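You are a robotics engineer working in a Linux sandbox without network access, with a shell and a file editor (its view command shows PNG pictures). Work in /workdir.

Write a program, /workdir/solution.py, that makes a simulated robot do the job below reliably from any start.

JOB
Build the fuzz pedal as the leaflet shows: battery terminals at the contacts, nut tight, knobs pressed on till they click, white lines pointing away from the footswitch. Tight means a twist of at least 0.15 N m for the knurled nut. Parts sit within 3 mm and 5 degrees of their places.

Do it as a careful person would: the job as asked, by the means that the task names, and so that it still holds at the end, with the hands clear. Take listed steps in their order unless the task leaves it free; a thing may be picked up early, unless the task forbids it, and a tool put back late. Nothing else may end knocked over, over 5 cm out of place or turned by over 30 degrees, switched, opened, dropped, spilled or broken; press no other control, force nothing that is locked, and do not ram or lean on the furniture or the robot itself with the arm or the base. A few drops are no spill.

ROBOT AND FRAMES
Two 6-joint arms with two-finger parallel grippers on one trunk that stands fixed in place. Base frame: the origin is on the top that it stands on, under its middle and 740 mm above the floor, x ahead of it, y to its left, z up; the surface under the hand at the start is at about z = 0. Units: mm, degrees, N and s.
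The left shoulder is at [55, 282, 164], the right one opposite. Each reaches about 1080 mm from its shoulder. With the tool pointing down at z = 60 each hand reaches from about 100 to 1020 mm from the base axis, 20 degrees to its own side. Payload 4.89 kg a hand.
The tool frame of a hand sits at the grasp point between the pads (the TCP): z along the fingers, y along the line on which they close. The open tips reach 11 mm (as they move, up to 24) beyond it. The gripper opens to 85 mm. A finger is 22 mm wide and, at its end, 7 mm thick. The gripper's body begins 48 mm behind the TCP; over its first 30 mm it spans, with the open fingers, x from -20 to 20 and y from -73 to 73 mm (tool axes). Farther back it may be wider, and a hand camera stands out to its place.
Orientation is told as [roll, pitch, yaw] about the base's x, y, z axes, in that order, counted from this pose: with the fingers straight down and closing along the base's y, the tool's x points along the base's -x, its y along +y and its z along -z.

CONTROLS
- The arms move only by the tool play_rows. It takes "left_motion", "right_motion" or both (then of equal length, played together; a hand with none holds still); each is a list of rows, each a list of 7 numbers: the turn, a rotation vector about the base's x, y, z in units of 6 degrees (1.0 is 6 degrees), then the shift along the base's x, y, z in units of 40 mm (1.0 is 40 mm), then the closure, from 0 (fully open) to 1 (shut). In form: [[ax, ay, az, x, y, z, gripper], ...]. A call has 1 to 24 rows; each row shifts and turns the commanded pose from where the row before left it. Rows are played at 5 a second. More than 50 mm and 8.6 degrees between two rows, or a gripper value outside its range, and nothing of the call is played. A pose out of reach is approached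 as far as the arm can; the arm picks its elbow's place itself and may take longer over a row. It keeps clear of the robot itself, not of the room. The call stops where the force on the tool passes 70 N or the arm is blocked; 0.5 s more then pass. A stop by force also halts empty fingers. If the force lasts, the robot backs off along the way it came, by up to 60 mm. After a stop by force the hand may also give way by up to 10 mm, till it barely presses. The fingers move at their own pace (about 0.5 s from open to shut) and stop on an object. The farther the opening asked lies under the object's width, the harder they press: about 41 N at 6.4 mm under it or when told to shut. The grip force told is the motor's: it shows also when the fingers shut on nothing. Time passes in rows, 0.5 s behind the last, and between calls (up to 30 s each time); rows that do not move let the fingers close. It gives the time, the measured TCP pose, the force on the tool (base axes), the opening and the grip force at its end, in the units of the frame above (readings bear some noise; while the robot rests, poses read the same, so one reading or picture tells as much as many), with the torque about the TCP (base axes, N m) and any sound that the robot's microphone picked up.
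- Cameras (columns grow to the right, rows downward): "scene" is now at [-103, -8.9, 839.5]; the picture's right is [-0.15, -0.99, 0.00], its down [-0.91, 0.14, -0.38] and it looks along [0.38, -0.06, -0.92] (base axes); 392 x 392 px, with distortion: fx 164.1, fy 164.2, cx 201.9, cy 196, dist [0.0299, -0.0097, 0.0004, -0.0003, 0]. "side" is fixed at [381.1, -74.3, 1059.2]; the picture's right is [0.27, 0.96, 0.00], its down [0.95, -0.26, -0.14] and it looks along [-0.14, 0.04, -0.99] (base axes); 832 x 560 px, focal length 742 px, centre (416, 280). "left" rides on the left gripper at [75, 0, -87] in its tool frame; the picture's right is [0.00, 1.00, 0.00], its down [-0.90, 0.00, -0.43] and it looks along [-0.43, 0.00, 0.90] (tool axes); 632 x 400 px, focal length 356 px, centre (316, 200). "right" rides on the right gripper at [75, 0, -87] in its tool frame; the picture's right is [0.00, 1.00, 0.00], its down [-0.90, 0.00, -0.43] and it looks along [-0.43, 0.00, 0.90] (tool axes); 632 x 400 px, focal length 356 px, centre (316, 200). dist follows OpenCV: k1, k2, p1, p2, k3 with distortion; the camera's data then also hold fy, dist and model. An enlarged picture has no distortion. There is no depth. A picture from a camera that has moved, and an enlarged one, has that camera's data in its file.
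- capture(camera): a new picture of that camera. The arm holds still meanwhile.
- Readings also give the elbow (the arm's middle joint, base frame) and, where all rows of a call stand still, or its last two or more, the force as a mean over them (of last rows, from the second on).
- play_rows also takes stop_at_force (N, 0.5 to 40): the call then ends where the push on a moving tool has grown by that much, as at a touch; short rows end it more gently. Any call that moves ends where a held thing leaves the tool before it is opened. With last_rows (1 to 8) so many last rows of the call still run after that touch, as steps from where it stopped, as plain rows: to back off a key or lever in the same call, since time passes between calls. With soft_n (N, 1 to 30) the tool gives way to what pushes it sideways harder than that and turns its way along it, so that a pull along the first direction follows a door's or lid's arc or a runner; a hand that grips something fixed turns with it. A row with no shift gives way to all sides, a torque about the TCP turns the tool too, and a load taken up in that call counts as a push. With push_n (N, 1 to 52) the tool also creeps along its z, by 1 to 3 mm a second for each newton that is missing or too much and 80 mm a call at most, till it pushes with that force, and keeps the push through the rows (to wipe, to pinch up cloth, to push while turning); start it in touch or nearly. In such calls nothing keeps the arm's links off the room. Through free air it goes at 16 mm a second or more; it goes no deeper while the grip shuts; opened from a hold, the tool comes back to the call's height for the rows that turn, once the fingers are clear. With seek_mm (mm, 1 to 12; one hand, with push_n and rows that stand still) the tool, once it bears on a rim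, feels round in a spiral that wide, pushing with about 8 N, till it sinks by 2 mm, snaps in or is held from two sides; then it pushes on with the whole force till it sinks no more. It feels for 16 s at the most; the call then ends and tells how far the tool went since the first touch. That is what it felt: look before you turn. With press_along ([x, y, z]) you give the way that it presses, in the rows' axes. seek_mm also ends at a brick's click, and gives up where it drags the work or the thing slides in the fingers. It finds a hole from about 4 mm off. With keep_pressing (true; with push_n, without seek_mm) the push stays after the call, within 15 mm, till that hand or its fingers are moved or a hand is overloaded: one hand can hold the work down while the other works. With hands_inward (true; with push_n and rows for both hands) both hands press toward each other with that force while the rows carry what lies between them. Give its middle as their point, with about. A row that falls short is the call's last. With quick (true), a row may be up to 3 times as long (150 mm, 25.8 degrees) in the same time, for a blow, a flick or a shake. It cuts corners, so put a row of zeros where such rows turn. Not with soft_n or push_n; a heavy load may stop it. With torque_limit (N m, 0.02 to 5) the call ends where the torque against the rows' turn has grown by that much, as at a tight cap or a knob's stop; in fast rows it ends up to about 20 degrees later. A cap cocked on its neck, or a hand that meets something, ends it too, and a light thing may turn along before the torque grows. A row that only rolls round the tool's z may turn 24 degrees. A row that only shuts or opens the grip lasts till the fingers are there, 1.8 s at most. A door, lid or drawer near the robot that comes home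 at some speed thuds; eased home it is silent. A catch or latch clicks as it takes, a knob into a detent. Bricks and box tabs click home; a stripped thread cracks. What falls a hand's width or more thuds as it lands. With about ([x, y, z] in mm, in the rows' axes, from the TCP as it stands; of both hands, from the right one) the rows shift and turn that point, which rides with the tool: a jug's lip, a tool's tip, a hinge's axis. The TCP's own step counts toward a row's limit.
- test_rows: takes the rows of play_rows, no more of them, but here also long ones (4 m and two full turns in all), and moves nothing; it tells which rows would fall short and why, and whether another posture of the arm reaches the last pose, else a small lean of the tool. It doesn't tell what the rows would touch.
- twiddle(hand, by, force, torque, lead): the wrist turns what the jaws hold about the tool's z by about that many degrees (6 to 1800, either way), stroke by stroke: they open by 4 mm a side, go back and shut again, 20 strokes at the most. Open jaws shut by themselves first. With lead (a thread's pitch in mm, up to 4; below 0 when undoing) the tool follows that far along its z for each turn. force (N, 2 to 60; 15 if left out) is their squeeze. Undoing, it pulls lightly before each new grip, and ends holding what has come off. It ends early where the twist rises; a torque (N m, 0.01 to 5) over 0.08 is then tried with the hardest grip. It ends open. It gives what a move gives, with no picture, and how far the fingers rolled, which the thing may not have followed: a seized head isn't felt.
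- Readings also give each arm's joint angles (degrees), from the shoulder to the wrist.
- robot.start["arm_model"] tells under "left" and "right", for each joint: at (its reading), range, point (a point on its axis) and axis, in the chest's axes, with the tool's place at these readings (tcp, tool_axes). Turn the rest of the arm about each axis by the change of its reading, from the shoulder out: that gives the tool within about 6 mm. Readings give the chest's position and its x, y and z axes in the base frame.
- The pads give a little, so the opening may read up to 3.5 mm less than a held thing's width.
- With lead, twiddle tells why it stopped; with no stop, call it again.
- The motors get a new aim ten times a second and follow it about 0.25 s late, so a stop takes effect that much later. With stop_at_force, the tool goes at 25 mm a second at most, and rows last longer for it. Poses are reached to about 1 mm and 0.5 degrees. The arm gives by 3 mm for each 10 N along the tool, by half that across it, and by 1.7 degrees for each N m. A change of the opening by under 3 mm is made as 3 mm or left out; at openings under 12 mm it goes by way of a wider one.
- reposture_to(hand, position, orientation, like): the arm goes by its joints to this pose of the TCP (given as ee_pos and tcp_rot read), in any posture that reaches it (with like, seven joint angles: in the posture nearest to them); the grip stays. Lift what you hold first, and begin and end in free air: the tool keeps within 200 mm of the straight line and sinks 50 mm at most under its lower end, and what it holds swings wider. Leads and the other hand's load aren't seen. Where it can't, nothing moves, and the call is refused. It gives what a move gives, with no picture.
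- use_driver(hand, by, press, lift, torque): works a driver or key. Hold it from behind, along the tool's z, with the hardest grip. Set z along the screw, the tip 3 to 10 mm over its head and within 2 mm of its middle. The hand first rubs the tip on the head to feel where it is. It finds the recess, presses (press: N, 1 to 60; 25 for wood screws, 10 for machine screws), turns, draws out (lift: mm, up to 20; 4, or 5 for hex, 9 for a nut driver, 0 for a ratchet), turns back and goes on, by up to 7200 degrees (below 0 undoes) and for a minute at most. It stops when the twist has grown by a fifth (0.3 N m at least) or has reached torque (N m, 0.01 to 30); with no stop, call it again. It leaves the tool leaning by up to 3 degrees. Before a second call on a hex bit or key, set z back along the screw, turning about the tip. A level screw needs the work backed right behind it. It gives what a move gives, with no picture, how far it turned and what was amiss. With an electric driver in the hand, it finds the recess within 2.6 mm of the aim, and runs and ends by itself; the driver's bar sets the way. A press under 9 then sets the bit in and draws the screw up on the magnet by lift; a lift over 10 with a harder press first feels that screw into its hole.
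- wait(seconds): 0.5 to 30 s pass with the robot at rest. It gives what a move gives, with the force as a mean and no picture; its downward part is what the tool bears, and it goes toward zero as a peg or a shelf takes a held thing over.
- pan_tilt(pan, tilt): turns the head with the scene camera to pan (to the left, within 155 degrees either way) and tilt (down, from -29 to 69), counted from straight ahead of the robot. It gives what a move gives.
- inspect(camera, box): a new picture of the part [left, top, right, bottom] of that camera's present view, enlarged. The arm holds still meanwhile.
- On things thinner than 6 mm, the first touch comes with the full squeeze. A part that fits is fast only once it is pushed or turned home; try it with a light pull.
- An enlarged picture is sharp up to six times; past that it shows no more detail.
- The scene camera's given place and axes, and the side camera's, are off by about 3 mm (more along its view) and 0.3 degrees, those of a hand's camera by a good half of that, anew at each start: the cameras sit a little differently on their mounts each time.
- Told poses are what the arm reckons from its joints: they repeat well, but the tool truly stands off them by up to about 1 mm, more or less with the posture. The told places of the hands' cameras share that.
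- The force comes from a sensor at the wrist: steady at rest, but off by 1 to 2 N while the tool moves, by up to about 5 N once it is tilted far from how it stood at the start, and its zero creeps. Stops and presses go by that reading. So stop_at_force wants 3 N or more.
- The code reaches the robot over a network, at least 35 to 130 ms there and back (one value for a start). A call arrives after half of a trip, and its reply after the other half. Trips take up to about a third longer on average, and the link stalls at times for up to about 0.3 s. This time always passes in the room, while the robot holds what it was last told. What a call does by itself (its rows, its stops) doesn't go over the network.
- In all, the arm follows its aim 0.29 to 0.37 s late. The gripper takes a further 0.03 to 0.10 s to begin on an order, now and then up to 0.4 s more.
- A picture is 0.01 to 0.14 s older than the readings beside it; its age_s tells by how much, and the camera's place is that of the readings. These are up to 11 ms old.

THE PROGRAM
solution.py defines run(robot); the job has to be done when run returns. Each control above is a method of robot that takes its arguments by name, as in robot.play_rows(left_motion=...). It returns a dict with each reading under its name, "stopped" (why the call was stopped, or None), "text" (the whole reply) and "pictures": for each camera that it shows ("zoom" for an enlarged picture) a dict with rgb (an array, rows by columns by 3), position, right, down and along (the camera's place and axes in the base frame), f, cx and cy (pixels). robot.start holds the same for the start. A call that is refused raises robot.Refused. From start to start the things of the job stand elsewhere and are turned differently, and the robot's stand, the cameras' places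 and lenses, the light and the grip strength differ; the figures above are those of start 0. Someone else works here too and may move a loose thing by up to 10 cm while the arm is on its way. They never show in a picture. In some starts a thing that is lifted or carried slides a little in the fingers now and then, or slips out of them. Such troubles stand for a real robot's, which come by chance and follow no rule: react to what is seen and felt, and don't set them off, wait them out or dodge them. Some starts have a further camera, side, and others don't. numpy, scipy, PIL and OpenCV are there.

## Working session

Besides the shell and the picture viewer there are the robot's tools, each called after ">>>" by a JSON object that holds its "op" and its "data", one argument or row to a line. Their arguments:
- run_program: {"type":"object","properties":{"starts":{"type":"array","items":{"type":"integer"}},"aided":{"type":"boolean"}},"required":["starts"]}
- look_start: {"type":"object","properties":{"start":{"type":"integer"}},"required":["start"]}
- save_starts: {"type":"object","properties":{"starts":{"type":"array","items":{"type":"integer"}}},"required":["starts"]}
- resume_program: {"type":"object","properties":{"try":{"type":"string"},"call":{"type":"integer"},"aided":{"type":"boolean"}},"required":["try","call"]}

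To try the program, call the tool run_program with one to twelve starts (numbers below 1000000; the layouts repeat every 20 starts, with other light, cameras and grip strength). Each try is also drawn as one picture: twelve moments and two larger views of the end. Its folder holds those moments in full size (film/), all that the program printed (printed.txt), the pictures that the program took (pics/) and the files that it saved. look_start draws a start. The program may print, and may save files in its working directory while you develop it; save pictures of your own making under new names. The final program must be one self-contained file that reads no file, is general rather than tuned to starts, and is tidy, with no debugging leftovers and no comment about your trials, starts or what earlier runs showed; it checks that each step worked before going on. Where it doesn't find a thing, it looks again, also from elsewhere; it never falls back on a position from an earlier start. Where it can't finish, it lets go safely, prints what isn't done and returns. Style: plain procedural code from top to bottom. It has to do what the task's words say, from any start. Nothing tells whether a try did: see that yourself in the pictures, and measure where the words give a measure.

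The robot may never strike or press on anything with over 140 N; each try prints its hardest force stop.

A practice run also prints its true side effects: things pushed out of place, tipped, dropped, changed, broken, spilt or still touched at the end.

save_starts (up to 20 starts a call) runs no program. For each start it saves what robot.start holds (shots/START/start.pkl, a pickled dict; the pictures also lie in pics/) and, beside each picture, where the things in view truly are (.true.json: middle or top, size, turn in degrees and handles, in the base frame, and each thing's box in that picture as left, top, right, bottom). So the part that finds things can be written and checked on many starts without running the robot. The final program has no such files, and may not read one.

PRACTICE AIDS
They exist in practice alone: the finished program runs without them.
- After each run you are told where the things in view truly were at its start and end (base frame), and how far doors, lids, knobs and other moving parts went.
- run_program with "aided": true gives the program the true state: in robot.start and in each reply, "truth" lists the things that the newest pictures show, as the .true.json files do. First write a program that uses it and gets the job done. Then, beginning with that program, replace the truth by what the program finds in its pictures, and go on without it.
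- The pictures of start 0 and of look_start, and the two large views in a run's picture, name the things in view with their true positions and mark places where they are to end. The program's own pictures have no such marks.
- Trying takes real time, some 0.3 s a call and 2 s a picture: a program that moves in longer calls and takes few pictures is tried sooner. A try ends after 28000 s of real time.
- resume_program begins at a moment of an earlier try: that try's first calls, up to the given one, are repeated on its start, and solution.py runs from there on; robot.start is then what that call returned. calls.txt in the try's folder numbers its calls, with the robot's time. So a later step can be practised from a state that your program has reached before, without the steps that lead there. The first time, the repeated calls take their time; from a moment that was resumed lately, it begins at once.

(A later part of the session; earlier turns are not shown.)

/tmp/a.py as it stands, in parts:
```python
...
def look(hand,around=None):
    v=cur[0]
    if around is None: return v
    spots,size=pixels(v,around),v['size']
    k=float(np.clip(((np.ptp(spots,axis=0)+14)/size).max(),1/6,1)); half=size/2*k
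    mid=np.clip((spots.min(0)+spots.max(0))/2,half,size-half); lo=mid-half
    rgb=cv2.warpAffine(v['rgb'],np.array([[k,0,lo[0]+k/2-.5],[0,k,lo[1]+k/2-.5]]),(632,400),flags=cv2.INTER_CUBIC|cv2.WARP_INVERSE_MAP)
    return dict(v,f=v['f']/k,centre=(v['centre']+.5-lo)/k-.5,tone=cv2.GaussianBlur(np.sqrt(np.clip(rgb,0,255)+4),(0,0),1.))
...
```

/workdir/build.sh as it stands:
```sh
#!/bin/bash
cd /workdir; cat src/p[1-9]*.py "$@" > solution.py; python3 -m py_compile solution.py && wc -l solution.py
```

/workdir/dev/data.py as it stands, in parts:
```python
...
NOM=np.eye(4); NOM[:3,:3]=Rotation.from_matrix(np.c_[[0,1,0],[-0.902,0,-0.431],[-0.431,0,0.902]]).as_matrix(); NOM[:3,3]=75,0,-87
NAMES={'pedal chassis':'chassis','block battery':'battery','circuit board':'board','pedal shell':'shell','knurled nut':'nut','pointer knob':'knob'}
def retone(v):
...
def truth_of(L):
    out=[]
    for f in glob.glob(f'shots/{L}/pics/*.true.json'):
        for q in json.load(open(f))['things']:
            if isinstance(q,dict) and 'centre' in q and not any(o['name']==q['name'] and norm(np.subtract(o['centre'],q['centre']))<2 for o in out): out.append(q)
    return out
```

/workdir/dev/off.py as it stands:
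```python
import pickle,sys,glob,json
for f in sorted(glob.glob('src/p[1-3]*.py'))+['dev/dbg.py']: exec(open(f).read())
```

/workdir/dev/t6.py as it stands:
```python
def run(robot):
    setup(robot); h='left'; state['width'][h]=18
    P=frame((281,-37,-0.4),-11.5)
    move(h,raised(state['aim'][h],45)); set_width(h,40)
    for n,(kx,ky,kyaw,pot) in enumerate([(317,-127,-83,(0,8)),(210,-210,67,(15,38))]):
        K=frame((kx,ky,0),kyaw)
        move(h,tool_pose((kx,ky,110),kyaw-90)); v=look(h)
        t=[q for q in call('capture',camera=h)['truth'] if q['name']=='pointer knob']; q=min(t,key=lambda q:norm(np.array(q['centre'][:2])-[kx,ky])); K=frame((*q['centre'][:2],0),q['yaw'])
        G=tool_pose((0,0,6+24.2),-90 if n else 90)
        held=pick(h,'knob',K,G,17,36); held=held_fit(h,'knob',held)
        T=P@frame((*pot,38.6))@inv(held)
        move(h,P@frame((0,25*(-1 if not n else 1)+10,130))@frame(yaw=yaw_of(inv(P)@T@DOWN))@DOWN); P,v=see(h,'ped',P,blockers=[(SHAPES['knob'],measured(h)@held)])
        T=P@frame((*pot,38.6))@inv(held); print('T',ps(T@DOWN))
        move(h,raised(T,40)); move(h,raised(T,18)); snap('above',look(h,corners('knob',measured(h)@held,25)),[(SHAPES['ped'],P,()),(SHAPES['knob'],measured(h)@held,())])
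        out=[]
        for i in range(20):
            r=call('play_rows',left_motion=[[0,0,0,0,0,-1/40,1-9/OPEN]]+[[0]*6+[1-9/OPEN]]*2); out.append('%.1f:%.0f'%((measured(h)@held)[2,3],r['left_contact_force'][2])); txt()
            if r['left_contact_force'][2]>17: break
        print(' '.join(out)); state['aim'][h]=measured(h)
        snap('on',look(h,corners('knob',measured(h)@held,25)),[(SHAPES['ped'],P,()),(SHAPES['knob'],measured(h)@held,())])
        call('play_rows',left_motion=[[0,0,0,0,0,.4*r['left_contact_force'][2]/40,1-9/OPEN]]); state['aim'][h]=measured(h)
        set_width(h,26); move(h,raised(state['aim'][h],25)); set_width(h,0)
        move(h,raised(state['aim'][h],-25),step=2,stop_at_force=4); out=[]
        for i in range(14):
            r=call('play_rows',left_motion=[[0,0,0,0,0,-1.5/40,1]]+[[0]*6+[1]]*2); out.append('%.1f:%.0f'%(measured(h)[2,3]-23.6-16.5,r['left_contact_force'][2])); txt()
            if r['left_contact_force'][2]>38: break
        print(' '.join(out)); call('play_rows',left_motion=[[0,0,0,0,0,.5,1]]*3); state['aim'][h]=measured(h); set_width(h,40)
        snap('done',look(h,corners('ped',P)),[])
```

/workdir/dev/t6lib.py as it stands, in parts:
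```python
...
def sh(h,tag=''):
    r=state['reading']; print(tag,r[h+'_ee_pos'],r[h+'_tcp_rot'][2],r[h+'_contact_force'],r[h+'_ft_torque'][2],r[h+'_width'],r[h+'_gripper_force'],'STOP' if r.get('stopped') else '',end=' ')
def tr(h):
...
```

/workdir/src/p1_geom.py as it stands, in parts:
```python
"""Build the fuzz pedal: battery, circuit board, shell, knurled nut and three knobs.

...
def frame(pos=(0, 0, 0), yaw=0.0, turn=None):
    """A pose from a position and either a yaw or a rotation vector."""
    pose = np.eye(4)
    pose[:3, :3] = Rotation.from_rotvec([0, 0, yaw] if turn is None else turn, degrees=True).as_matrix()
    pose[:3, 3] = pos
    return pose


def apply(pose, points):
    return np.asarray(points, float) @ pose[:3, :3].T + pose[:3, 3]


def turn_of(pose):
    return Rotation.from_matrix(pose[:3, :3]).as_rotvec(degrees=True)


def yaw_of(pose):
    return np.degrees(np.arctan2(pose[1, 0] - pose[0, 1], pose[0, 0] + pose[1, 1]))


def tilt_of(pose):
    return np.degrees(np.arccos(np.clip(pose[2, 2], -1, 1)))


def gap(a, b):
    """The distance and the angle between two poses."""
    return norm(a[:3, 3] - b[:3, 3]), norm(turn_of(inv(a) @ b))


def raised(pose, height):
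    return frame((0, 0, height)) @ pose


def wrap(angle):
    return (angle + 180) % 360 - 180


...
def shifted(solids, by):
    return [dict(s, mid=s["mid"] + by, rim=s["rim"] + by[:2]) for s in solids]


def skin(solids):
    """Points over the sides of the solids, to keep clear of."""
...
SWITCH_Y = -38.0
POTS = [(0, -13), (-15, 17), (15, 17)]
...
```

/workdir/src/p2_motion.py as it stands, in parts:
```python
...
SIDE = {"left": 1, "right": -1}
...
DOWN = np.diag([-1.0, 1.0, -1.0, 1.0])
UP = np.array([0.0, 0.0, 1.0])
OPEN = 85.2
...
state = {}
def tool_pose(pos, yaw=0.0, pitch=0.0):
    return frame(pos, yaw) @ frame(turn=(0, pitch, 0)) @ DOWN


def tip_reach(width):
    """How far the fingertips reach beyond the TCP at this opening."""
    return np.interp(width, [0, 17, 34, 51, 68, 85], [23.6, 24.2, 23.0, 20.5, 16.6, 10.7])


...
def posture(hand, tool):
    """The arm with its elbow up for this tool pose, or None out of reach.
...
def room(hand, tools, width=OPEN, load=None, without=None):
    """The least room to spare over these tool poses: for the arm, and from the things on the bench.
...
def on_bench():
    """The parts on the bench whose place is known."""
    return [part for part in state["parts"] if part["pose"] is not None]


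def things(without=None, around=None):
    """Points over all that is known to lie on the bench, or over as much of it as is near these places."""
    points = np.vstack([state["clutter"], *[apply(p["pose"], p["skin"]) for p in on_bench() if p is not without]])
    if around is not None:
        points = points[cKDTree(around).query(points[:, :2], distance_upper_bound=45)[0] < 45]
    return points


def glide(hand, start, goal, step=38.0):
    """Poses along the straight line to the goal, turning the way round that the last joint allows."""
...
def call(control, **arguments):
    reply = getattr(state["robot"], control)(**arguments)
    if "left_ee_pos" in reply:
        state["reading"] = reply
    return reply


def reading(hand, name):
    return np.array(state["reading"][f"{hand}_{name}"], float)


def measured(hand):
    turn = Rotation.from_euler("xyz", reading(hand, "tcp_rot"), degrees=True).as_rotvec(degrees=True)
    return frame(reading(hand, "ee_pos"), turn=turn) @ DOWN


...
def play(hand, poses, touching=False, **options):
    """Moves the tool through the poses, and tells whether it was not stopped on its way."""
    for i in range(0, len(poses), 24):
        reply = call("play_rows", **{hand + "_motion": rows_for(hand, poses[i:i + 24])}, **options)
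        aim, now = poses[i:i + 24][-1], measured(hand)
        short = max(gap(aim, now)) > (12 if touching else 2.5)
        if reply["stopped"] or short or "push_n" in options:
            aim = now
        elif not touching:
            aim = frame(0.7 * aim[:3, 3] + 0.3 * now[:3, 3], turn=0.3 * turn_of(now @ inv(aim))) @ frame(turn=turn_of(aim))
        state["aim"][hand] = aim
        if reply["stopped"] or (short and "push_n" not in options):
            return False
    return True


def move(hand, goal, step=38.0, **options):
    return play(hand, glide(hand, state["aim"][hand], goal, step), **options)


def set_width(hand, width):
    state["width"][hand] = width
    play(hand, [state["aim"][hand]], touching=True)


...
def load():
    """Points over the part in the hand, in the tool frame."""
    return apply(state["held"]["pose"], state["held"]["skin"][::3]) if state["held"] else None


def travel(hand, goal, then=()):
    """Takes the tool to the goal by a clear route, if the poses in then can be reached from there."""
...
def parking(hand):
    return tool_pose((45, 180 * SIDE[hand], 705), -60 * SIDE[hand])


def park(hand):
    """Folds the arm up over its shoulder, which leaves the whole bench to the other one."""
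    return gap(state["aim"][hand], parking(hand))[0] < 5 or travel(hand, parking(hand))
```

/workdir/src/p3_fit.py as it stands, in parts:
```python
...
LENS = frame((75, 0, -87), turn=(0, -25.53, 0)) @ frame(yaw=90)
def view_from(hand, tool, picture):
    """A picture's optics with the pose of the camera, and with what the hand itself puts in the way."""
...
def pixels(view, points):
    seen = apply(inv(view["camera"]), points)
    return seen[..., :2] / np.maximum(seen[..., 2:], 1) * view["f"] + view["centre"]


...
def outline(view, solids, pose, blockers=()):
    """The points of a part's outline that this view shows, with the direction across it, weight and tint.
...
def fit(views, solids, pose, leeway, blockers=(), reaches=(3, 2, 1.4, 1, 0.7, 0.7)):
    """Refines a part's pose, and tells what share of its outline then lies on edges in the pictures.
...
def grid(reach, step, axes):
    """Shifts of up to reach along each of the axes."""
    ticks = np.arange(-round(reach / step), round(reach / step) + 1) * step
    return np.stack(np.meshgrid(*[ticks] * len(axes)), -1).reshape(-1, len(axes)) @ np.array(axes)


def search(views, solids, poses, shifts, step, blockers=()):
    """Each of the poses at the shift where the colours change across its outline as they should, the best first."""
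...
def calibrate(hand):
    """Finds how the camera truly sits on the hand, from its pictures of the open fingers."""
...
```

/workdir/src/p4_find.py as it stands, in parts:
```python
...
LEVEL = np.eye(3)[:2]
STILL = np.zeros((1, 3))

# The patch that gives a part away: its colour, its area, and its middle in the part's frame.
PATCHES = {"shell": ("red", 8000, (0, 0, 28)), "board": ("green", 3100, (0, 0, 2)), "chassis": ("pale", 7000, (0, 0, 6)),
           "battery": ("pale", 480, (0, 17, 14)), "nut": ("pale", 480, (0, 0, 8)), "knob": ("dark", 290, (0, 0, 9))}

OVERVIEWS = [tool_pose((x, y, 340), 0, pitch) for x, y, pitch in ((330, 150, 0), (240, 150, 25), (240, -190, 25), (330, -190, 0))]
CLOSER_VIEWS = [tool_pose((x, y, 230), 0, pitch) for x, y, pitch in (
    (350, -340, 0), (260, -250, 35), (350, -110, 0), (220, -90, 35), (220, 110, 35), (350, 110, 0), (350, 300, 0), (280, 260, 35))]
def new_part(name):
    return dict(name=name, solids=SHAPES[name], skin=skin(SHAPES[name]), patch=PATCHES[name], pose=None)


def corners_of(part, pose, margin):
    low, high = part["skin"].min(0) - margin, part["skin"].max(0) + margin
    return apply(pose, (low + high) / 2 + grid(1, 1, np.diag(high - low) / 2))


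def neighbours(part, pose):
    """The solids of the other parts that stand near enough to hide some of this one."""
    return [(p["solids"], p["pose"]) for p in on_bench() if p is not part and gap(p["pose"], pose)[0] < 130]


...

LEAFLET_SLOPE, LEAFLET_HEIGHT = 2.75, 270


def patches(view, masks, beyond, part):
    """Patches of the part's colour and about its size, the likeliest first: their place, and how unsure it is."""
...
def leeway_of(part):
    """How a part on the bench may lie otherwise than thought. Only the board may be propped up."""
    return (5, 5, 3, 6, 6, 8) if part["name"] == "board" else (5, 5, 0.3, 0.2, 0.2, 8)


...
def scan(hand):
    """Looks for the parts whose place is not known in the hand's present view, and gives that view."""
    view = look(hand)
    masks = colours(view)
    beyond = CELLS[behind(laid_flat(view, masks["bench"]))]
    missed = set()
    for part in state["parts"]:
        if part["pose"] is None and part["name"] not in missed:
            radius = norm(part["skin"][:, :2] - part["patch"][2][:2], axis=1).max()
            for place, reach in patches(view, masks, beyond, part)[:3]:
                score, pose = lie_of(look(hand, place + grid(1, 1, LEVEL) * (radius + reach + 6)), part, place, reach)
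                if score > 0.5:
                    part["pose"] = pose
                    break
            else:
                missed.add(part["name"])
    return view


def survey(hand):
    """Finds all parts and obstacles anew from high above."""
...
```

```bash
cd /workdir && python3 - <<'E'
s=open('src/p4_find.py').read()
s=s.replace('''OVERVIEWS = [tool_pose((x, y, 340), 0, pitch) for x, y, pitch in ((330, 150, 0), (240, 150, 25), (240, -190, 25), (330, -190, 0))]''','''OVERVIEWS = [tool_pose((x, y, 340), 0, pitch) for x, y, pitch in (
    (350, 190, 0), (240, 170, 30), (330, -40, 5), (220, -170, 35), (260, -280, 20), (350, -260, 0))]''')
s=s.replace('''

LEAFLET_SLOPE, LEAFLET_HEIGHT = 2.75, 270
''','').replace("STILL = np.zeros((1, 3))\n","STILL = np.zeros((1, 3))\nLEAFLET_SLOPE, LEAFLET_HEIGHT = 2.75, 270\n")
s=s.replace("if score > 0.5:","if score > 0.45:")
s+='''

def locate(name):
    """The parts of that name whose place is known. If there is none, it is looked for from high above, then from nearer."""
    def found():
        return [part for part in on_bench() if part["name"] == name]

    if not found():
        survey(state["hand"])
    for tool in CLOSER_VIEWS:
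        if not found() and travel(state["hand"], tool):
            scan(state["hand"])
    return found()


def examine(hand, part, poses, leeway, shifts=STILL):
    """Looks closely for the part near one of the poses. It gives the pose that it has there, or None."""
    view = look(hand, corners_of(part, poses[0], np.abs(shifts).max() + 4))
    blockers = neighbours(part, poses[0])
    pose = search([view], part["solids"], poses, shifts, 1, blockers)[0][1]
    pose, share = fit([view], part["solids"], pose, leeway, blockers, (2, 1.4, 1, 0.7, 0.7, 0.7))
    score = search([view], part["solids"], [pose], STILL, 0.8, blockers)[0][0]
    return pose if share > 0.5 and score > 0.3 else None


def still_there(hand, part):
    """Whether a part on the bench lies about where it is thought to. Its pose is corrected, or else forgotten."""
    turns = {"knob": range(0, 360, 8), "nut": [0]}.get(part["name"], [0, -5, 5, 180])
    part["pose"] = examine(hand, part, [part["pose"] @ frame(yaw=yaw) for yaw in turns], leeway_of(part), grid(8, 1, LEVEL))
    return part["pose"] is not None


def vantage(hand, part, tool):
    """A pose above the given one, and turned like it, from which the camera sees most of that part."""
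    choices = []
    for x, y in [(x, y) for x in (0, -25, 25, -50, 50) for y in (0, -40, 40, -80, 80)]:
        place = part["pose"][:3, 3] + tool[:3, :3] @ (x, y, 0)
        pose = frame((*(place - tool[:3, 3])[:2], 135 - tool[2, 3])) @ tool
        shown = outline(view_from(hand, pose, state["optics"][hand]), part["solids"], part["pose"])[2].sum()
        choices.append((shown * (1 - np.hypot(x, y) / 400), pose))
    for _, pose in sorted(choices, key=lambda choice: -choice[0]):
        if min(room(hand, [pose], reading(hand, "width"), load())) > 0:
            return pose
    return raised(tool, 135 - tool[2, 3])
'''
open('src/p4_find.py','w').write(s)
E
cat > src/p5_task.py <<'E'


# ---------------------------------------------------------------------------------------------
# Picking up and putting down
# ---------------------------------------------------------------------------------------------

# The ways to take each part: the tool's pose in the part's frame, the part's width there, and how much worse that way is.
GRIPS = {
    "chassis": [(tool_pose((0, SWITCH_Y, 42), yaw), 20, 0) for yaw in (0, 90, 180, -90)],
    "battery": [(tool_pose((0, 1.8, 27.5), yaw), 26.5, 0) for yaw in (90, -90)]
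               + [(tool_pose((0, 0, 31.5), yaw), 51, 6) for yaw in (0, 180)],
    "board": [(tool_pose((0, 17, 35.5), yaw), 36, 0) for yaw in (90, -90)]
             + [(tool_pose((7.5 * s, 2, 35.5), yaw - 26.57 * s), 39.5, 3) for s in (-1, 1) for yaw in (0, 180)],
    "shell": [(tool_pose((0, y, 31), yaw), 58, abs(y) / 6) for y in (0, -20, 20) for yaw in (90, -90)],
    "nut": [(tool_pose((0, 0, 25.2), yaw), 23.5, 0) for yaw in range(0, 360, 20)],
    "knob": [(tool_pose((0, 0, 30.2), yaw), 17, 0) for yaw in range(0, 360, 15)],
}
HOVER = 70.0


def backed(tool, distance):
    return tool @ frame((0, 0, -distance))


def plans(part, goal):
    """The ways to bring the part to that pose, the best first: hand, grip, the part's width and the jaws' opening."""
    found = []
    for hand in SIDE:
        for grip, width, worse in GRIPS[part["name"]]:
            pick, place = part["pose"] @ grip, goal @ grip
            arm_place, bench_place = room(hand, [place, raised(place, 25), raised(place, HOVER)], width + 6, without=part)
            if arm_place < 0 or bench_place < 0:
                continue
            for play_mm in (20, 12, 6):
                arm_pick, bench_pick = room(hand, [pick, backed(pick, 25), backed(pick, HOVER)], width + play_mm, without=part)
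                if arm_pick < -30 or (arm_pick >= 0 and bench_pick > 3):
                    break
            if arm_pick >= 0 and bench_pick > -3:
                roll = max(abs(posture(hand, tool)["roll"]) for tool in (pick, place))
                merit = (min(arm_pick, arm_place, 30) / 5 + 2 * min(bench_pick, 4) + min(bench_place, 4) + play_mm / 4
                         - worse - max(roll - 100, 0) / 20 - 6 * (hand != state["hand"]))
                found.append((merit, hand, grip, width, width + play_mm))
    return [plan[1:] for plan in sorted(found, key=lambda plan: -plan[0])]


def work_with(hand):
    """Makes that hand the working one: the other is folded away, and its camera is calibrated once."""
    if hand != state["hand"]:
        set_width(state["hand"], OPEN)
        if not park(state["hand"]):
            return False
        state["hand"] = hand
    if state["lens"][hand] is LENS:
        set_width(hand, OPEN)
        return any(travel(hand, tool) and calibrate(hand) for tool in OVERVIEWS[::SIDE[hand]])
    return True


def holds(hand):
    return reading(hand, "width") > 8


def let_go(hand, opening):
    """Opens the jaws; what they held then lies where it is, or is lost if they were empty."""
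    part, state["held"] = state["held"], None
    if part:
        part["pose"] = measured(hand) @ part["pose"] if holds(hand) else None
        state["parts"].append(part)
    set_width(hand, opening)


def pick_up(hand, part, grip, width, opening):
    """Takes the part, looking again on the way down, and measures how it sits in the hand."""
    planned = part["pose"]
    set_width(hand, opening)
    if not travel(hand, backed(planned @ grip, HOVER), then=[planned @ grip]) or not still_there(hand, part):
        return False
    if np.any(np.greater(gap(planned, part["pose"]), (6, 12))):
        return False
    aimed = part["pose"]
    down = (move(hand, backed(aimed @ grip, 45)) and move(hand, backed(aimed @ grip, 30), 5, stop_at_force=6)
            and move(hand, aimed @ grip, 3, stop_at_force=6))
    if down and still_there(hand, part) and gap(aimed, part["pose"])[0] < 2.5:
        set_width(hand, 0)
        if abs(reading(hand, "width") - width) < 4.5:
            pose = examine(hand, part, [part["pose"]], leeway_of(part), grid(3, 1, LEVEL))
            if pose is not None:
                state["parts"] = [other for other in state["parts"] if other is not part]
                state["held"] = dict(part, pose=inv(measured(hand)) @ pose)
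                return move(hand, raised(state["aim"][hand], 12), 4) or True
        set_width(hand, opening)
    move(hand, backed(state["aim"][hand], HOVER))
    return False


def check_hold(hand):
    """Whether the part is still in the hand. If it has slid in the fingers, its pose there is corrected."""
    part, tool = state["held"], measured(hand)
    if not holds(hand):
        return False
    poses = [tool @ frame(part["pose"][:3, 3], turn=(0, lean, 0)) @ frame(turn=turn_of(part["pose"])) for lean in (0, -4, 4, -8, 8)]
    pose = examine(hand, part, poses, (1, 1, 3, 2, 2, 3), grid(8, 1, [tool[:3, 0], tool[:3, 2]]))
    if pose is None:
        return False
    if np.any(np.greater(gap(tool @ part["pose"], pose), (1.0, 2.0))):
        part["pose"] = inv(tool) @ pose
    return True


def push_down(hand, force, poses=None, **options):
    """Presses with that force, through the poses if any. Then the tool eases off till it barely touches."""
    done = play(hand, poses or [state["aim"][hand]] * 6, touching=True, push_n=force, **options)
    pressed = state["reading"]
    state["aim"][hand] = raised(measured(hand), -0.4 * max(reading(hand, "contact_force")[2], 0))
    play(hand, [raised(measured(hand), 0.3)], touching=True)
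    return done, pressed


def rise(hand, height):
    """Lifts the tool off what it has touched."""
    play(hand, glide(hand, state["aim"][hand], raised(state["aim"][hand], height)), touching=True)
    state["aim"][hand] = measured(hand)


def free_spots():
    """Places on the bench that both hands reach, those with most room around them first."""
    spots = grid(90, 30, LEVEL) + (300, 0, 0)
    points = np.vstack([things(), state["leaflets"].data[::7]])
    spare = cKDTree(points[:, :2]).query(spots[:, :2])[0]
    return spots[np.argsort(-spare)][:4]


def put_down(hand, goal):
    """Sets the held part down on the bench at that pose."""
    tool = goal @ inv(state["held"]["pose"])
    if not travel(hand, raised(tool, 20), then=[tool]):
        return False
    if holds(hand):
        move(hand, raised(tool, -3), 2, stop_at_force=4, touching=True)
    let_go(hand, min(reading(hand, "width") + 16, OPEN))
    rise(hand, HOVER)
    return True


def put_aside(hand):
    """Frees the hand by setting its part down at a free spot."""
    if not holds(hand):
        return let_go(hand, 50)
    yaw = yaw_of(measured(hand) @ state["held"]["pose"])
    for spot in free_spots():
        for turn in (0, 60, -60):
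            if state["held"]:
                put_down(hand, frame(spot, yaw + turn))


def shift_part(part, yaw):
    """Brings a part to a free spot, turned as near to that yaw as a hand can."""
    for spot in free_spots():
        for turn in (0, 45, -45, 90, -90, 180):
            for hand, *grip in plans(part, frame(spot, yaw + turn))[:1]:
                if work_with(hand) and pick_up(hand, part, *grip) and not put_down(hand, frame(spot, yaw + turn)):
                    put_aside(hand)
                return


# ---------------------------------------------------------------------------------------------
# The pedal
# ---------------------------------------------------------------------------------------------

STEPS = [("battery", (0, 19.0, 5.6)), ("board", (0, 21, 24.6)), ("shell", (0, 0, 5.6)), ("nut", (0, SWITCH_Y, 38.6)),
         *[("knob", (x, y + 21, 41.3)) for x, y in POTS]]

# How far above its seat a part is still clear of the pedal, and how far above it comes to rest before it is fastened.
HEIGHTS = {"battery": (14, 0), "board": (10, 0), "shell": (57, 0), "nut": (24, 5.3), "knob": (17, 0.8)}


def see_pedal(hand, tool):
    """Measures the pedal's pose with the hand turned as given, after finding it again if it has been moved."""
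    for _ in range(3):
        for pedal in locate("chassis"):
            if travel(hand, vantage(hand, pedal, tool)) and still_there(hand, pedal):
                return pedal
    return None


def put_on(hand, seat):
    """Lowers the held part onto its seat and lets go of it there."""
    part = state["held"]
    clear, rest = HEIGHTS[part["name"]]
    for miss in ((0, 0), (0, 0), (1, 0), (-1, 0), (0, 1), (0, -1)):
        pedal = locate("chassis") and see_pedal(hand, locate("chassis")[0]["pose"] @ seat @ inv(part["pose"]))
        if not pedal or not check_hold(hand):
            return False
        goal = pedal["pose"] @ seat @ frame((*miss, 0))
        tool = goal @ inv(part["pose"])
        if room(hand, [tool], reading(hand, "width"))[0] < -5 or not travel(hand, raised(tool, clear + 6), then=[tool]):
            return False
        if not check_hold(hand):
            return False
        tool = goal @ inv(part["pose"])
        move(hand, raised(tool, clear))
        move(hand, raised(tool, -4), 1.5, stop_at_force=4, touching=True)
        if not holds(hand):
            return False
        if measured(hand)[2, 3] - tool[2, 3] < rest + 2.5:
            if part["name"] in ("battery", "board", "shell"):
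                push_down(hand, 10)
            let_go(hand, reading(hand, "width") + 8)
            rise(hand, 35)
            return True
        rise(hand, clear + 6)
    return False


def seen_seated(hand, part, seat):
    """How the part lies against that seat: its pose there, or None if it is not seen near it."""
    pedal = locate("chassis")[0]
    set_width(hand, OPEN)
    travel(hand, vantage(hand, pedal, state["aim"][hand]))
    whole = joined(pedal, part, seat)
    state["parts"] = [p for p in state["parts"] if p is not part and p is not pedal] + [whole]
    still_there(hand, whole)
    state["parts"][-1:] = pedal, part
    pedal["pose"] = whole["pose"] if whole["pose"] is not None else pedal["pose"]
    part["pose"] = pedal["pose"] @ seat
    turns = range(0, 360, 8) if part["name"] == "knob" else [0]
    part["pose"] = examine(hand, part, [part["pose"] @ frame(yaw=yaw) for yaw in turns], (2, 2, 1.5, 2, 2, 5), grid(3, 1, np.eye(3)))
    return None if part["pose"] is None else inv(pedal["pose"] @ seat) @ part["pose"]


def joined(pedal, part, seat):
    """The pedal with that part on it."""
    offset = seat[:3, 3]
    solids = pedal["solids"]
    if part["name"] == "shell":
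        solids = [s for s in solids if s["mid"][2] + s["half"][2] > 39]
    solids = solids + shifted(part["solids"], offset)
    colour, area, middle = part["patch"]
    patch = (colour, area, offset + middle) if area > 1000 else pedal["patch"]
    return dict(pedal, solids=solids, skin=skin(solids), patch=patch)


def free_turn(hand, place):
    """The first and last yaw of the widest clockwise turn that the hand can make above that place."""
    arm = posture(hand, tool_pose(place))
    best, run_of = [], []
    for yaw in np.arange(150, -151, -10) + (arm["heading"] if arm else 0):
        run_of = run_of + [yaw] if room(hand, [tool_pose(place, yaw), tool_pose(place + 30 * UP, yaw)], 18)[0] > 2 else []
        best = max(best, run_of, key=len)
    return (best[0], max(best[-1], best[0] - 280)) if len(best) > 3 else None


def tighten(hand, nut, seat):
    """Screws the nut down and tight with the two fingertips pressed on its top, either side of the button.

    The push holds the pedal still, and lets the fingers twist harder than a grip on the nut's rim would.
    """
    pedal = locate("chassis")[0]
    seated = apply(pedal["pose"] @ seat, (0, 0, 9.2 + tip_reach(18)))
    sweep = free_turn(hand, seated)
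    if sweep is None:
        return False
    first, last = sweep
    set_width(hand, 18)
    height, turned, down, twists = HEIGHTS["nut"][1], 0, False, []
    for stroke in range(int(3600 / (first - last)) + 8):
        if stroke % 3 == 0 or (down and not twists):
            if stroke:
                rise(hand, 25)
            nut["pose"] = None
            state["parts"] = [p for p in state["parts"] if p is not nut]
            pedal = see_pedal(hand, tool_pose(seated, first))
            state["parts"].append(nut)
            if pedal is None:
                return False
            nut["pose"] = raised(pedal["pose"] @ seat, height)
            seated = apply(pedal["pose"] @ seat, (0, 0, 9.2 + tip_reach(18)))
            travel(hand, tool_pose(seated + 22 * UP, first))
            if not move(hand, tool_pose(seated + (height + 3) * UP, first), 3, stop_at_force=4):
                continue
        move(hand, tool_pose(seated + (height + 3) * UP, first))
        start = state["aim"][hand]
        idle = reading(hand, "ft_torque")[2]
        if down:
            push = min(32 + 8 * len(twists), 48)
            done, pressed = push_down(hand, push, [start] * 6 + [start @ frame(yaw=2 * k) for k in (*range(1, 16), 15, 15, 15)])
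            twists.append(pressed[hand + "_ft_torque"][2] - idle - 0.003 * push if done else 0)
        else:
            angles = np.linspace(0, first - last, int((first - last) / 14.01) + 2)[1:]
            done, pressed = push_down(hand, 23, [start] * 4 + [start @ frame(yaw=a) for a in angles], torque_limit=0.1)
            height = pressed[hand + "_ee_pos"][2] - seated[2]
            down = not done and height < 1.8
        rise(hand, 4)
        if len(twists) >= 4 and max(twists) > 0.17:
            break
    rise(hand, 30)
    return max(twists, default=0) > 0.15


def press_on(hand, knob, seat):
    """Presses the knob down with the shut fingers till it clicks."""
    top = apply(locate("chassis")[0]["pose"] @ seat, (0, 0, 16.5 + tip_reach(0)))
    above = tool_pose(top + 4 * UP, yaw_of(state["aim"][hand] @ DOWN))
    set_width(hand, 0)
    if travel(hand, raised(above, 20)) and move(hand, above, 3, stop_at_force=4):
        for force in (24, 32, 42):
            push_down(hand, force, [state["aim"][hand]] * 10)
            if state["clicked"]:
                break
    rise(hand, 30)
    return state["clicked"]


def sits(offset, name):
    """Whether a part's pose against its seat is good enough."""
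    return (offset is not None and norm(offset[:2, 3]) < 2 and abs(offset[2, 3]) < 2.2 and tilt_of(offset) < 4
            and (name == "nut" or abs(yaw_of(offset)) < 3.2))


def install(name, seat):
    """Brings a part of that name onto its seat and fastens it. A try that fails is followed by a new look and another."""
    for _ in range(12):
        if any(part["pose"] is None and part.get("seen") for part in state["parts"]):
            survey(state["hand"])
        for part in state["parts"]:
            part["seen"] = part["pose"] is not None
        if not locate("chassis") or not locate(name) or not locate("chassis"):
            return False
        pedal = locate("chassis")[0]
        ways = [(part, plan) for part in locate(name) for plan in plans(part, pedal["pose"] @ seat)[:1]]
        if not ways:
            shift_part(locate(name)[0], yaw_of(pedal["pose"]))
            continue
        part, (hand, *grip) = min(ways, key=lambda way: (way[1][0] != state["hand"], gap(way[0]["pose"], pedal["pose"])[0]))
        if not work_with(hand) or not pick_up(hand, part, *grip):
            continue
        part, state["clicked"] = state["held"], False
        if not put_on(hand, seat):
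            put_aside(hand)
            if state["held"]:
                return False
            continue
        if not sits(seen_seated(hand, part, raised(seat, HEIGHTS[name][1])), name):
            continue
        if name in FASTENING and not (FASTENING[name](hand, part, seat) and sits(seen_seated(hand, part, seat), name)):
            return False
        pedal = locate("chassis")[0]
        state["parts"] = [joined(pedal, part, seat), *[p for p in state["parts"] if p is not part and p is not pedal]]
        return True
    return False


FASTENING = {"nut": tighten, "knob": press_on}


def begin(robot):
    """Lifts both hands clear of the leaflets, folds the right one away and surveys the bench with the left."""
    state.update(robot=robot, reading=robot.start, optics=robot.start["pictures"], hand="right", held=None,
                 parts=[new_part(name) for name in (*PATCHES, "knob", "knob")], clutter=np.zeros((0, 3)),
                 leaflets=cKDTree([(2000, 0, 0)]), lens=dict.fromkeys(SIDE, LENS), width=dict.fromkeys(SIDE, OPEN))
    state["aim"] = {hand: measured(hand) for hand in SIDE}
    for hand, tool in list(state["aim"].items()):
        move(hand, raised(tool, max(0, 345 - tool[2, 3])))
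    if not work_with("left"):
        return False
    survey("left")
    return True


def run(robot):
    done = 0
    if begin(robot):
        while done < len(STEPS) and install(STEPS[done][0], frame(STEPS[done][1])):
            done += 1
    travel(state["hand"], OVERVIEWS[2])
    print("The pedal is built." if done == len(STEPS) else "Not done: " + ", ".join(name for name, _ in STEPS[done:]) + ".")
E
python3 - <<'E'
s=open('/workdir/src/p2_motion.py').read()
s=s.replace('''        state["reading"] = reply
''','''        state["reading"] = reply
        state["clicked"] = state.get("clicked") or "snap" in reply["text"]
''')
open('/workdir/src/p2_motion.py','w').write(s)
E
cat > /tmp/p.py <<'E'
exec(open('dev/data.py').read())
for L in map(int,sys.argv[1:]):
    cl,lf,pp=pickle.load(open('/tmp/map%d.pkl'%L,'rb')); t0=time.time()
    T=[q for q in truth_of(L) if q['name'] in NAMES]
    parts=[dict(new_part(NAMES[q['name']]),pose=frame((*q['centre'][:2],0),q['yaw'])) for q in T]
    for p in parts:
        if p['name']=='board': p['pose']=dict(pp)['board']
    state.update(hand='left',aim={h:parking(h) for h in SIDE},parts=parts,clutter=cl,leaflets=cKDTree(lf),held=None)
    if L==8: state['clutter']=cl[norm(cl[:,:2]-(6,-125),axis=1)>80]
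    out=[]
    for name,seat in STEPS:
        seat=frame(seat); pedal=[p for p in state['parts'] if p['name']=='chassis'][0]
        c=[p for p in state['parts'] if p['name']==name]
        if not c: continue
        part=c[0]; P=plans(part,pedal['pose']@seat)
        if P:
            h,g,w,o=P[0]; a,b=room(h,[part['pose']@g],o,without=part); state['hand']=h
            out.append('%s:%s%d w%d+%d(%.0f,%.0f)'%(name[:3],h[0],len(P),w,o-w,a,b))
            if name=='nut': f=free_turn(h,apply(pedal['pose']@seat,(0,0,33.4))); out.append('turn%s'%(None if f is None else int(f[0]-f[1])))
        else: out.append(name+':NONE')
        state['parts']=[joined(pedal,part,seat)]+[p for p in state['parts'] if p is not part and p is not pedal]
    print(L,'%.0fs'%(time.time()-t0),*out)
E
(python3 /tmp/a.py $(seq 0 9) > /tmp/o1 2>&1 & python3 /tmp/a.py $(seq 10 19) > /tmp/o2 2>&1; wait); (python3 /tmp/p.py $(seq 0 9) > /tmp/o1 2>&1 & python3 /tmp/p.py $(seq 10 19) > /tmp/o2 2>&1; wait); cat /tmp/o1 /tmp/o2
```

```text
0 1s bat:l8 w26+20(26,36) boa:l9 w36+20(35,43) she:l6 w58+20(29,50) nut:l26 w23+20(29,50) turn280 kno:l17 w17+20(33,50) kno:l20 w17+20(33,50) kno:l41 w17+20(33,18)
1 1s bat:l6 w26+20(30,50) boa:l11 w36+20(46,50) she:l9 w58+20(43,50) nut:l32 w23+20(29,41) turn280 kno:l18 w17+20(18,50) kno:l40 w17+20(33,50) kno:l21 w17+20(33,16)
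2 2s bat:l8 w26+20(31,50) boa:l5 w36+20(44,50) she:l12 w58+20(43,50) nut:l32 w23+20(29,39) turn280 kno:l16 w17+20(9,50) kno:l41 w17+20(33,50) kno:l40 w17+20(33,50)
3 2s bat:l7 w26+20(31,50) boa:l10 w36+20(40,50) she:l6 w58+20(43,50) nut:r15 w23+20(28,50) turn280 kno:r41 w17+20(33,20) kno:r40 w17+20(33,50) kno:r19 w17+20(5,50)
4 1s bat:l4 w26+20(31,48) boa:l5 w36+20(43,50) she:l6 w58+20(43,50) nut:l16 w23+20(29,50) turn280 kno:l21 w17+20(33,14) kno:l20 w17+20(33,50) kno:l20 w17+20(33,50)
5 1s bat:r4 w26+20(31,50) boa:r8 w36+20(45,17) she:r12 w58+20(43,50) nut:r31 w23+20(29,50) turn280 kno:l20 w17+20(33,46) kno:l18 w17+20(22,50) kno:l40 w17+20(33,50)
6 2s bat:l8 w26+20(31,50) boa:l11 w36+20(52,20) she:l6 w58+20(43,50) nut:l30 w23+20(28,50) turn280 kno:l42 w17+20(33,50) kno:l41 w17+20(33,50) kno:l34 w17+20(22,50)
7 1s bat:l7 w26+20(30,19) boa:l9 w39+20(45,50) she:l9 w58+20(43,50) nut:l30 w23+20(29,22) turn280 kno:l14 w17+20(23,13) kno:l40 w17+20(33,50) kno:l40 w17+20(33,50)
8 1s bat:l7 w26+20(31,50) boa:l11 w39+20(40,27) shell:NONE nut:l31 w23+20(29,36) turn280 kno:l21 w17+20(33,27) kno:l20 w17+20(21,8) kno:l20 w17+20(33,37)
9 1s bat:l4 w26+20(17,44) boa:l4 w36+20(37,50) she:l6 w58+20(43,50) nut:l3 w23+20(4,50) turn230 kno:l20 w17+20(33,50) kno:l20 w17+20(33,50) kno:l21 w17+20(31,50)
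10 1s bat:l6 w26+6(29,3) boa:l10 w36+20(38,50) she:l6 w58+20(38,50) nut:l15 w23+20(29,50) turn280 kno:l42 w17+20(33,50) kno:l40 w17+20(33,50) kno:l41 w17+20(33,50)
11 1s bat:r3 w26+20(31,50) boa:r9 w36+20(20,26) she:r12 w58+20(35,50) nut:r25 w23+20(27,50) turn280 kno:r42 w17+20(33,19) kno:r41 w17+20(33,50) kno:r40 w17+20(33,27)
12 1s bat:r4 w26+20(31,11) boa:r9 w36+20(30,43) she:r9 w58+20(41,50) nut:r30 w23+20(29,50) turn280 kno:l21 w17+20(33,50) kno:l40 w17+20(33,50)
13 1s bat:r5 w26+20(31,35) boa:r12 w36+20(44,50) she:l6 w58+20(12,44) nut:l29 w23+20(28,50) turn280 kno:l20 w17+20(33,36) kno:l20 w17+20(33,50) kno:l21 w17+20(33,50)
14 2s bat:l7 w26+20(31,50) boa:l10 w36+20(51,28) she:r5 w58+20(43,50) nut:r32 w23+20(29,50) turn280 kno:r8 w17+20(7,50) kno:r43 w17+20(33,24) kno:r36 w17+20(27,26)
15 1s battery:NONE boa:l6 w36+20(40,50) she:l6 w58+20(43,50) nut:l14 w23+20(29,38) turn280 kno:l20 w17+20(33,11) kno:l21 w17+20(33,11) kno:l22 w17+20(33,50)
16 1s bat:r2 w51+20(41,50) boa:r5 w39+20(44,50) shell:NONE nut:l16 w23+20(29,50) turn280 kno:l40 w17+20(33,50) kno:l20 w17+20(33,50) kno:l41 w17+20(33,10)
17 1s bat:l1 w26+20(31,50) boa:l5 w36+20(17,50) she:l3 w58+20(5,50) nut:l16 w23+20(29,50) turn280 kno:l20 w17+20(33,19) kno:l20 w17+20(33,50) kno:l21 w17+20(32,50)
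18 1s bat:l7 w26+20(31,34) boa:l10 w36+20(40,50) she:l8 w58+20(8,50) nut:l30 w23+20(29,50) turn280 kno:l40 w17+20(33,50) kno:l44 w17+20(33,50) kno:l40 w17+20(33,30)
19 1s bat:l7 w26+6(29,5) boa:l11 w36+20(40,35) she:l2 w58+20(0,50) nut:l29 w23+20(29,31) turn280 kno:l21 w17+20(33,50) kno:l41 w17+20(33,50) kno:l40 w17+20(33,50)
```

```bash
cd /workdir
cat > dev/trace.py <<'E'


# ---- dev tracing
import pickle, time, sys, traceback
np.set_printoptions(precision=2,suppress=True,linewidth=170)
NAMES={'pedal chassis':'chassis','block battery':'battery','circuit board':'board','pedal shell':'shell','knurled nut':'nut','pointer knob':'knob'}
TR=dict(f=open('trace.txt','w'),n=0,calls=0,depth=0,truth=None,fit=None)
def ps(p): return 'None' if p is None else "(%.1f %.1f %.1f|%.1f t%.1f)"%(*p[:3,3],yaw_of(p),tilt_of(p))
def log(*a):
    TR['f'].write('%d %s%s\n'%(TR['calls'],' '*TR['depth'],' '.join(map(str,a)))); TR['f'].flush()
def overlay(view,solids,pose,tag,extra=None):
    TR['n']+=1
    im=np.clip((np.clip(view['tone']**2-4,0,255)/255)**.7*255,0,255).astype(np.uint8)
    if pose is not None:
        for u,v in pixels(view,outline(view,solids,pose)[0]): cv2.circle(im,(int(round(u*16)),int(round(v*16))),12,(0,255,255),-1,cv2.LINE_AA,4)
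    cv2.putText(im,'%03d %s'%(TR['n'],tag),(4,16),0,.55,(255,255,0),1)
    cv2.imwrite('v%03d.jpg'%TR['n'],im[:,:,::-1])
    np.savez_compressed('v%03d.npz'%TR['n'],tone=np.clip(view['tone']*15.8,0,255).round().astype(np.uint8),meta=np.frombuffer(pickle.dumps((dict(view,tone=None),extra)),np.uint8))
    return 'v%03d'%TR['n']
_call=call
def call(control,**a):
    r=_call(control,**a); TR['calls']+=1
    if r.get('truth'): TR['truth']=r['truth']
    if control=='play_rows':
        h='left' if 'left_motion' in a else 'right'; opts={k:v for k,v in a.items() if 'motion' not in k}
        t=' | '.join(l for l in r['text'].split('\n') if l.startswith('heard'))
        if opts or r['stopped'] or t or len(a[h+'_motion'])==1 and not any(a[h+'_motion'][0][:6]):
            log('.',h[0],len(a[h+'_motion']),*['%s=%s'%(k[:4],v) for k,v in opts.items()],ps(measured(h)@DOWN),'F',r[h+'_contact_force'],'Tz',r[h+'_ft_torque'][2],'w',r[h+'_width'],r[h+'_gripper_force'],('STOP '+str(r['stopped'])[:60]) if r['stopped'] else '',t)
    return r
_look=look
def look(hand,around=None):
    v=_look(hand,around); TR['view']=v
    if around is None: log('whole',overlay(v,None,None,'whole'))
    return v
_fit=fit
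def fit(*a,**k):
    r=_fit(*a,**k); TR['fit']=r; return r
_search=search
def search(*a,**k):
    r=_search(*a,**k); TR['score']=r[0][0]; return r
def vs_truth(name,pose):
    T=[q for q in TR['truth'] or [] if NAMES.get(q['name'])==name]
    if not T or pose is None: return ''
    mid=apply(pose,(0,1.25*(name=='battery'),{'chassis':29,'battery':8.75,'board':14.6,'shell':16.5,'nut':4.5,'knob':8.25}[name]))
    q=min(T,key=lambda q:norm(q['centre']-mid)); return 'err %s %.1f tt%s'%((mid-q['centre']).round(1),wrap(yaw_of(pose)-q['yaw']),q['tilt'])
_lie=lie_of
def lie_of(view,part,place,reach):
    r=_lie(view,part,place,reach); log('lie',part['name'],'%.2f'%r[0],ps(r[1]),overlay(view,part['solids'],r[1],'lie %s %.2f'%(part['name'],r[0]),('lie',part,place,reach,on_bench())),vs_truth(part['name'],r[1])); return r
_examine=examine
def examine(hand,part,poses,leeway,shifts=STILL):
    r=_examine(hand,part,poses,leeway,shifts); p,sh=TR['fit']
    log('exam',part['name'],'share %.2f score %.2f'%(sh,TR['score']),ps(p),'moved %.1f %.1f'%gap(p,poses[0]),'FAIL' if r is None else '',overlay(TR['view'],part['solids'],p,'%s %.2f %.2f'%(part['name'],sh,TR['score']),('exam',part,poses,leeway,shifts,on_bench())),vs_truth(part['name'],p)); return r
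def brief(x):
    if isinstance(x,dict): return x.get('name','{}')
    if isinstance(x,np.ndarray): return ps(x if x[2,2]>0 else x@DOWN) if x.shape==(4,4) else str(x)
    if isinstance(x,list): return '[%d]'%len(x)
    return str(x)[:30]
def traced(name,quiet=False):
    f=globals()[name]
    def g(*a,**k):
        if not quiet: log('>',name,*map(brief,a),'t=%.0f'%state.get('reading',{}).get('clock',0)); TR['depth']+=1
        r=f(*a,**k)
        if not quiet: TR['depth']-=1
        if r is False or (not quiet and r is not None and r is not True): log('<',name,*(map(brief,a) if quiet else ()),'=',brief(r))
        return r
    globals()[name]=g
for n in 'install survey pick_up put_on put_aside shift_part put_down seen_seated tighten press_on'.split(): traced(n)
for n in 'travel park calibrate check_hold work_with in_reach'.split(): traced(n,True)
FASTENING={"nut":tighten,"knob":press_on}
_run=run
def run(robot):
    t0=time.time()
    try: _run(robot)
    except Exception: traceback.print_exc(file=TR['f']); TR['f'].flush(); raise
    print('calls',TR['calls'],'clock %.0f cpu %.0f real %.0f'%(state['reading']['clock'],time.process_time(),time.time()-t0))
E
./build.sh dev/trace.py
```

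```text
1300 solution.py
```

>>> {"op": "run_program", "data": {
  "starts": [0],
  "aided": true
}}

```text
start 0: the program ran to its end; ended at 808 s after 803 calls; force stops 0; side effects: none; picture: runs/023_start0/film.png
truly, at the start (base frame, mm): pedal chassis middle [277.0, -37.0, 29.0], turned -11.0 degrees; block battery middle [227.0, 186.0, 9.0], turned 108.0 degrees; circuit board middle [384.0, 74.0, 15.0], turned -56.0 degrees; pedal shell middle [137.0, 34.0, 16.0], turned -29.0 degrees; knurled nut middle [404.0, 171.0, 5.0], turned 60.0 degrees; pointer knob middle [108.0, -238.0, 8.0], turned 43.0 degrees; pointer knob middle [210.0, -210.0, 8.0], turned 67.0 degrees; pointer knob middle [317.0, -127.0, 8.0], turned -83.0 degrees; pedal leaflet middle [564.0, -8.0, 133.0], turned -89.0 degrees; pickup leaflet middle [577.0, 610.0, 133.0], turned -90.0 degrees; pickup cover middle [328.0, 420.0, 10.0], turned -87.0 degrees; steel pole middle [243.0, 360.0, 17.0], turned -90.0 degrees; steel pole middle [243.0, 390.0, 17.0], turned -90.0 degrees
truly, at the end (base frame, mm): pedal chassis middle [279.0, -39.0, 29.0], turned -11.0 degrees; block battery middle [282.0, -19.0, 15.0], turned -11.0 degrees; circuit board middle [283.0, -18.0, 40.0], turned -11.0 degrees; pedal shell middle [279.0, -39.0, 22.0], turned -11.0 degrees; knurled nut middle [272.0, -76.0, 43.0], turned 30.0 degrees; pointer knob middle [108.0, -238.0, 8.0], turned 43.0 degrees; pointer knob middle [392.0, -110.0, 9.0], turned 28.0 degrees; pointer knob middle [264.0, -21.0, 47.0], turned 128.0 degrees; pedal leaflet middle [564.0, -8.0, 133.0], turned -89.0 degrees; board rest middle [253.0, 95.0, 8.0], turned -90.0 degrees
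Not done: knob, knob, knob.
calls 803 clock 808 cpu 58 real 991
```

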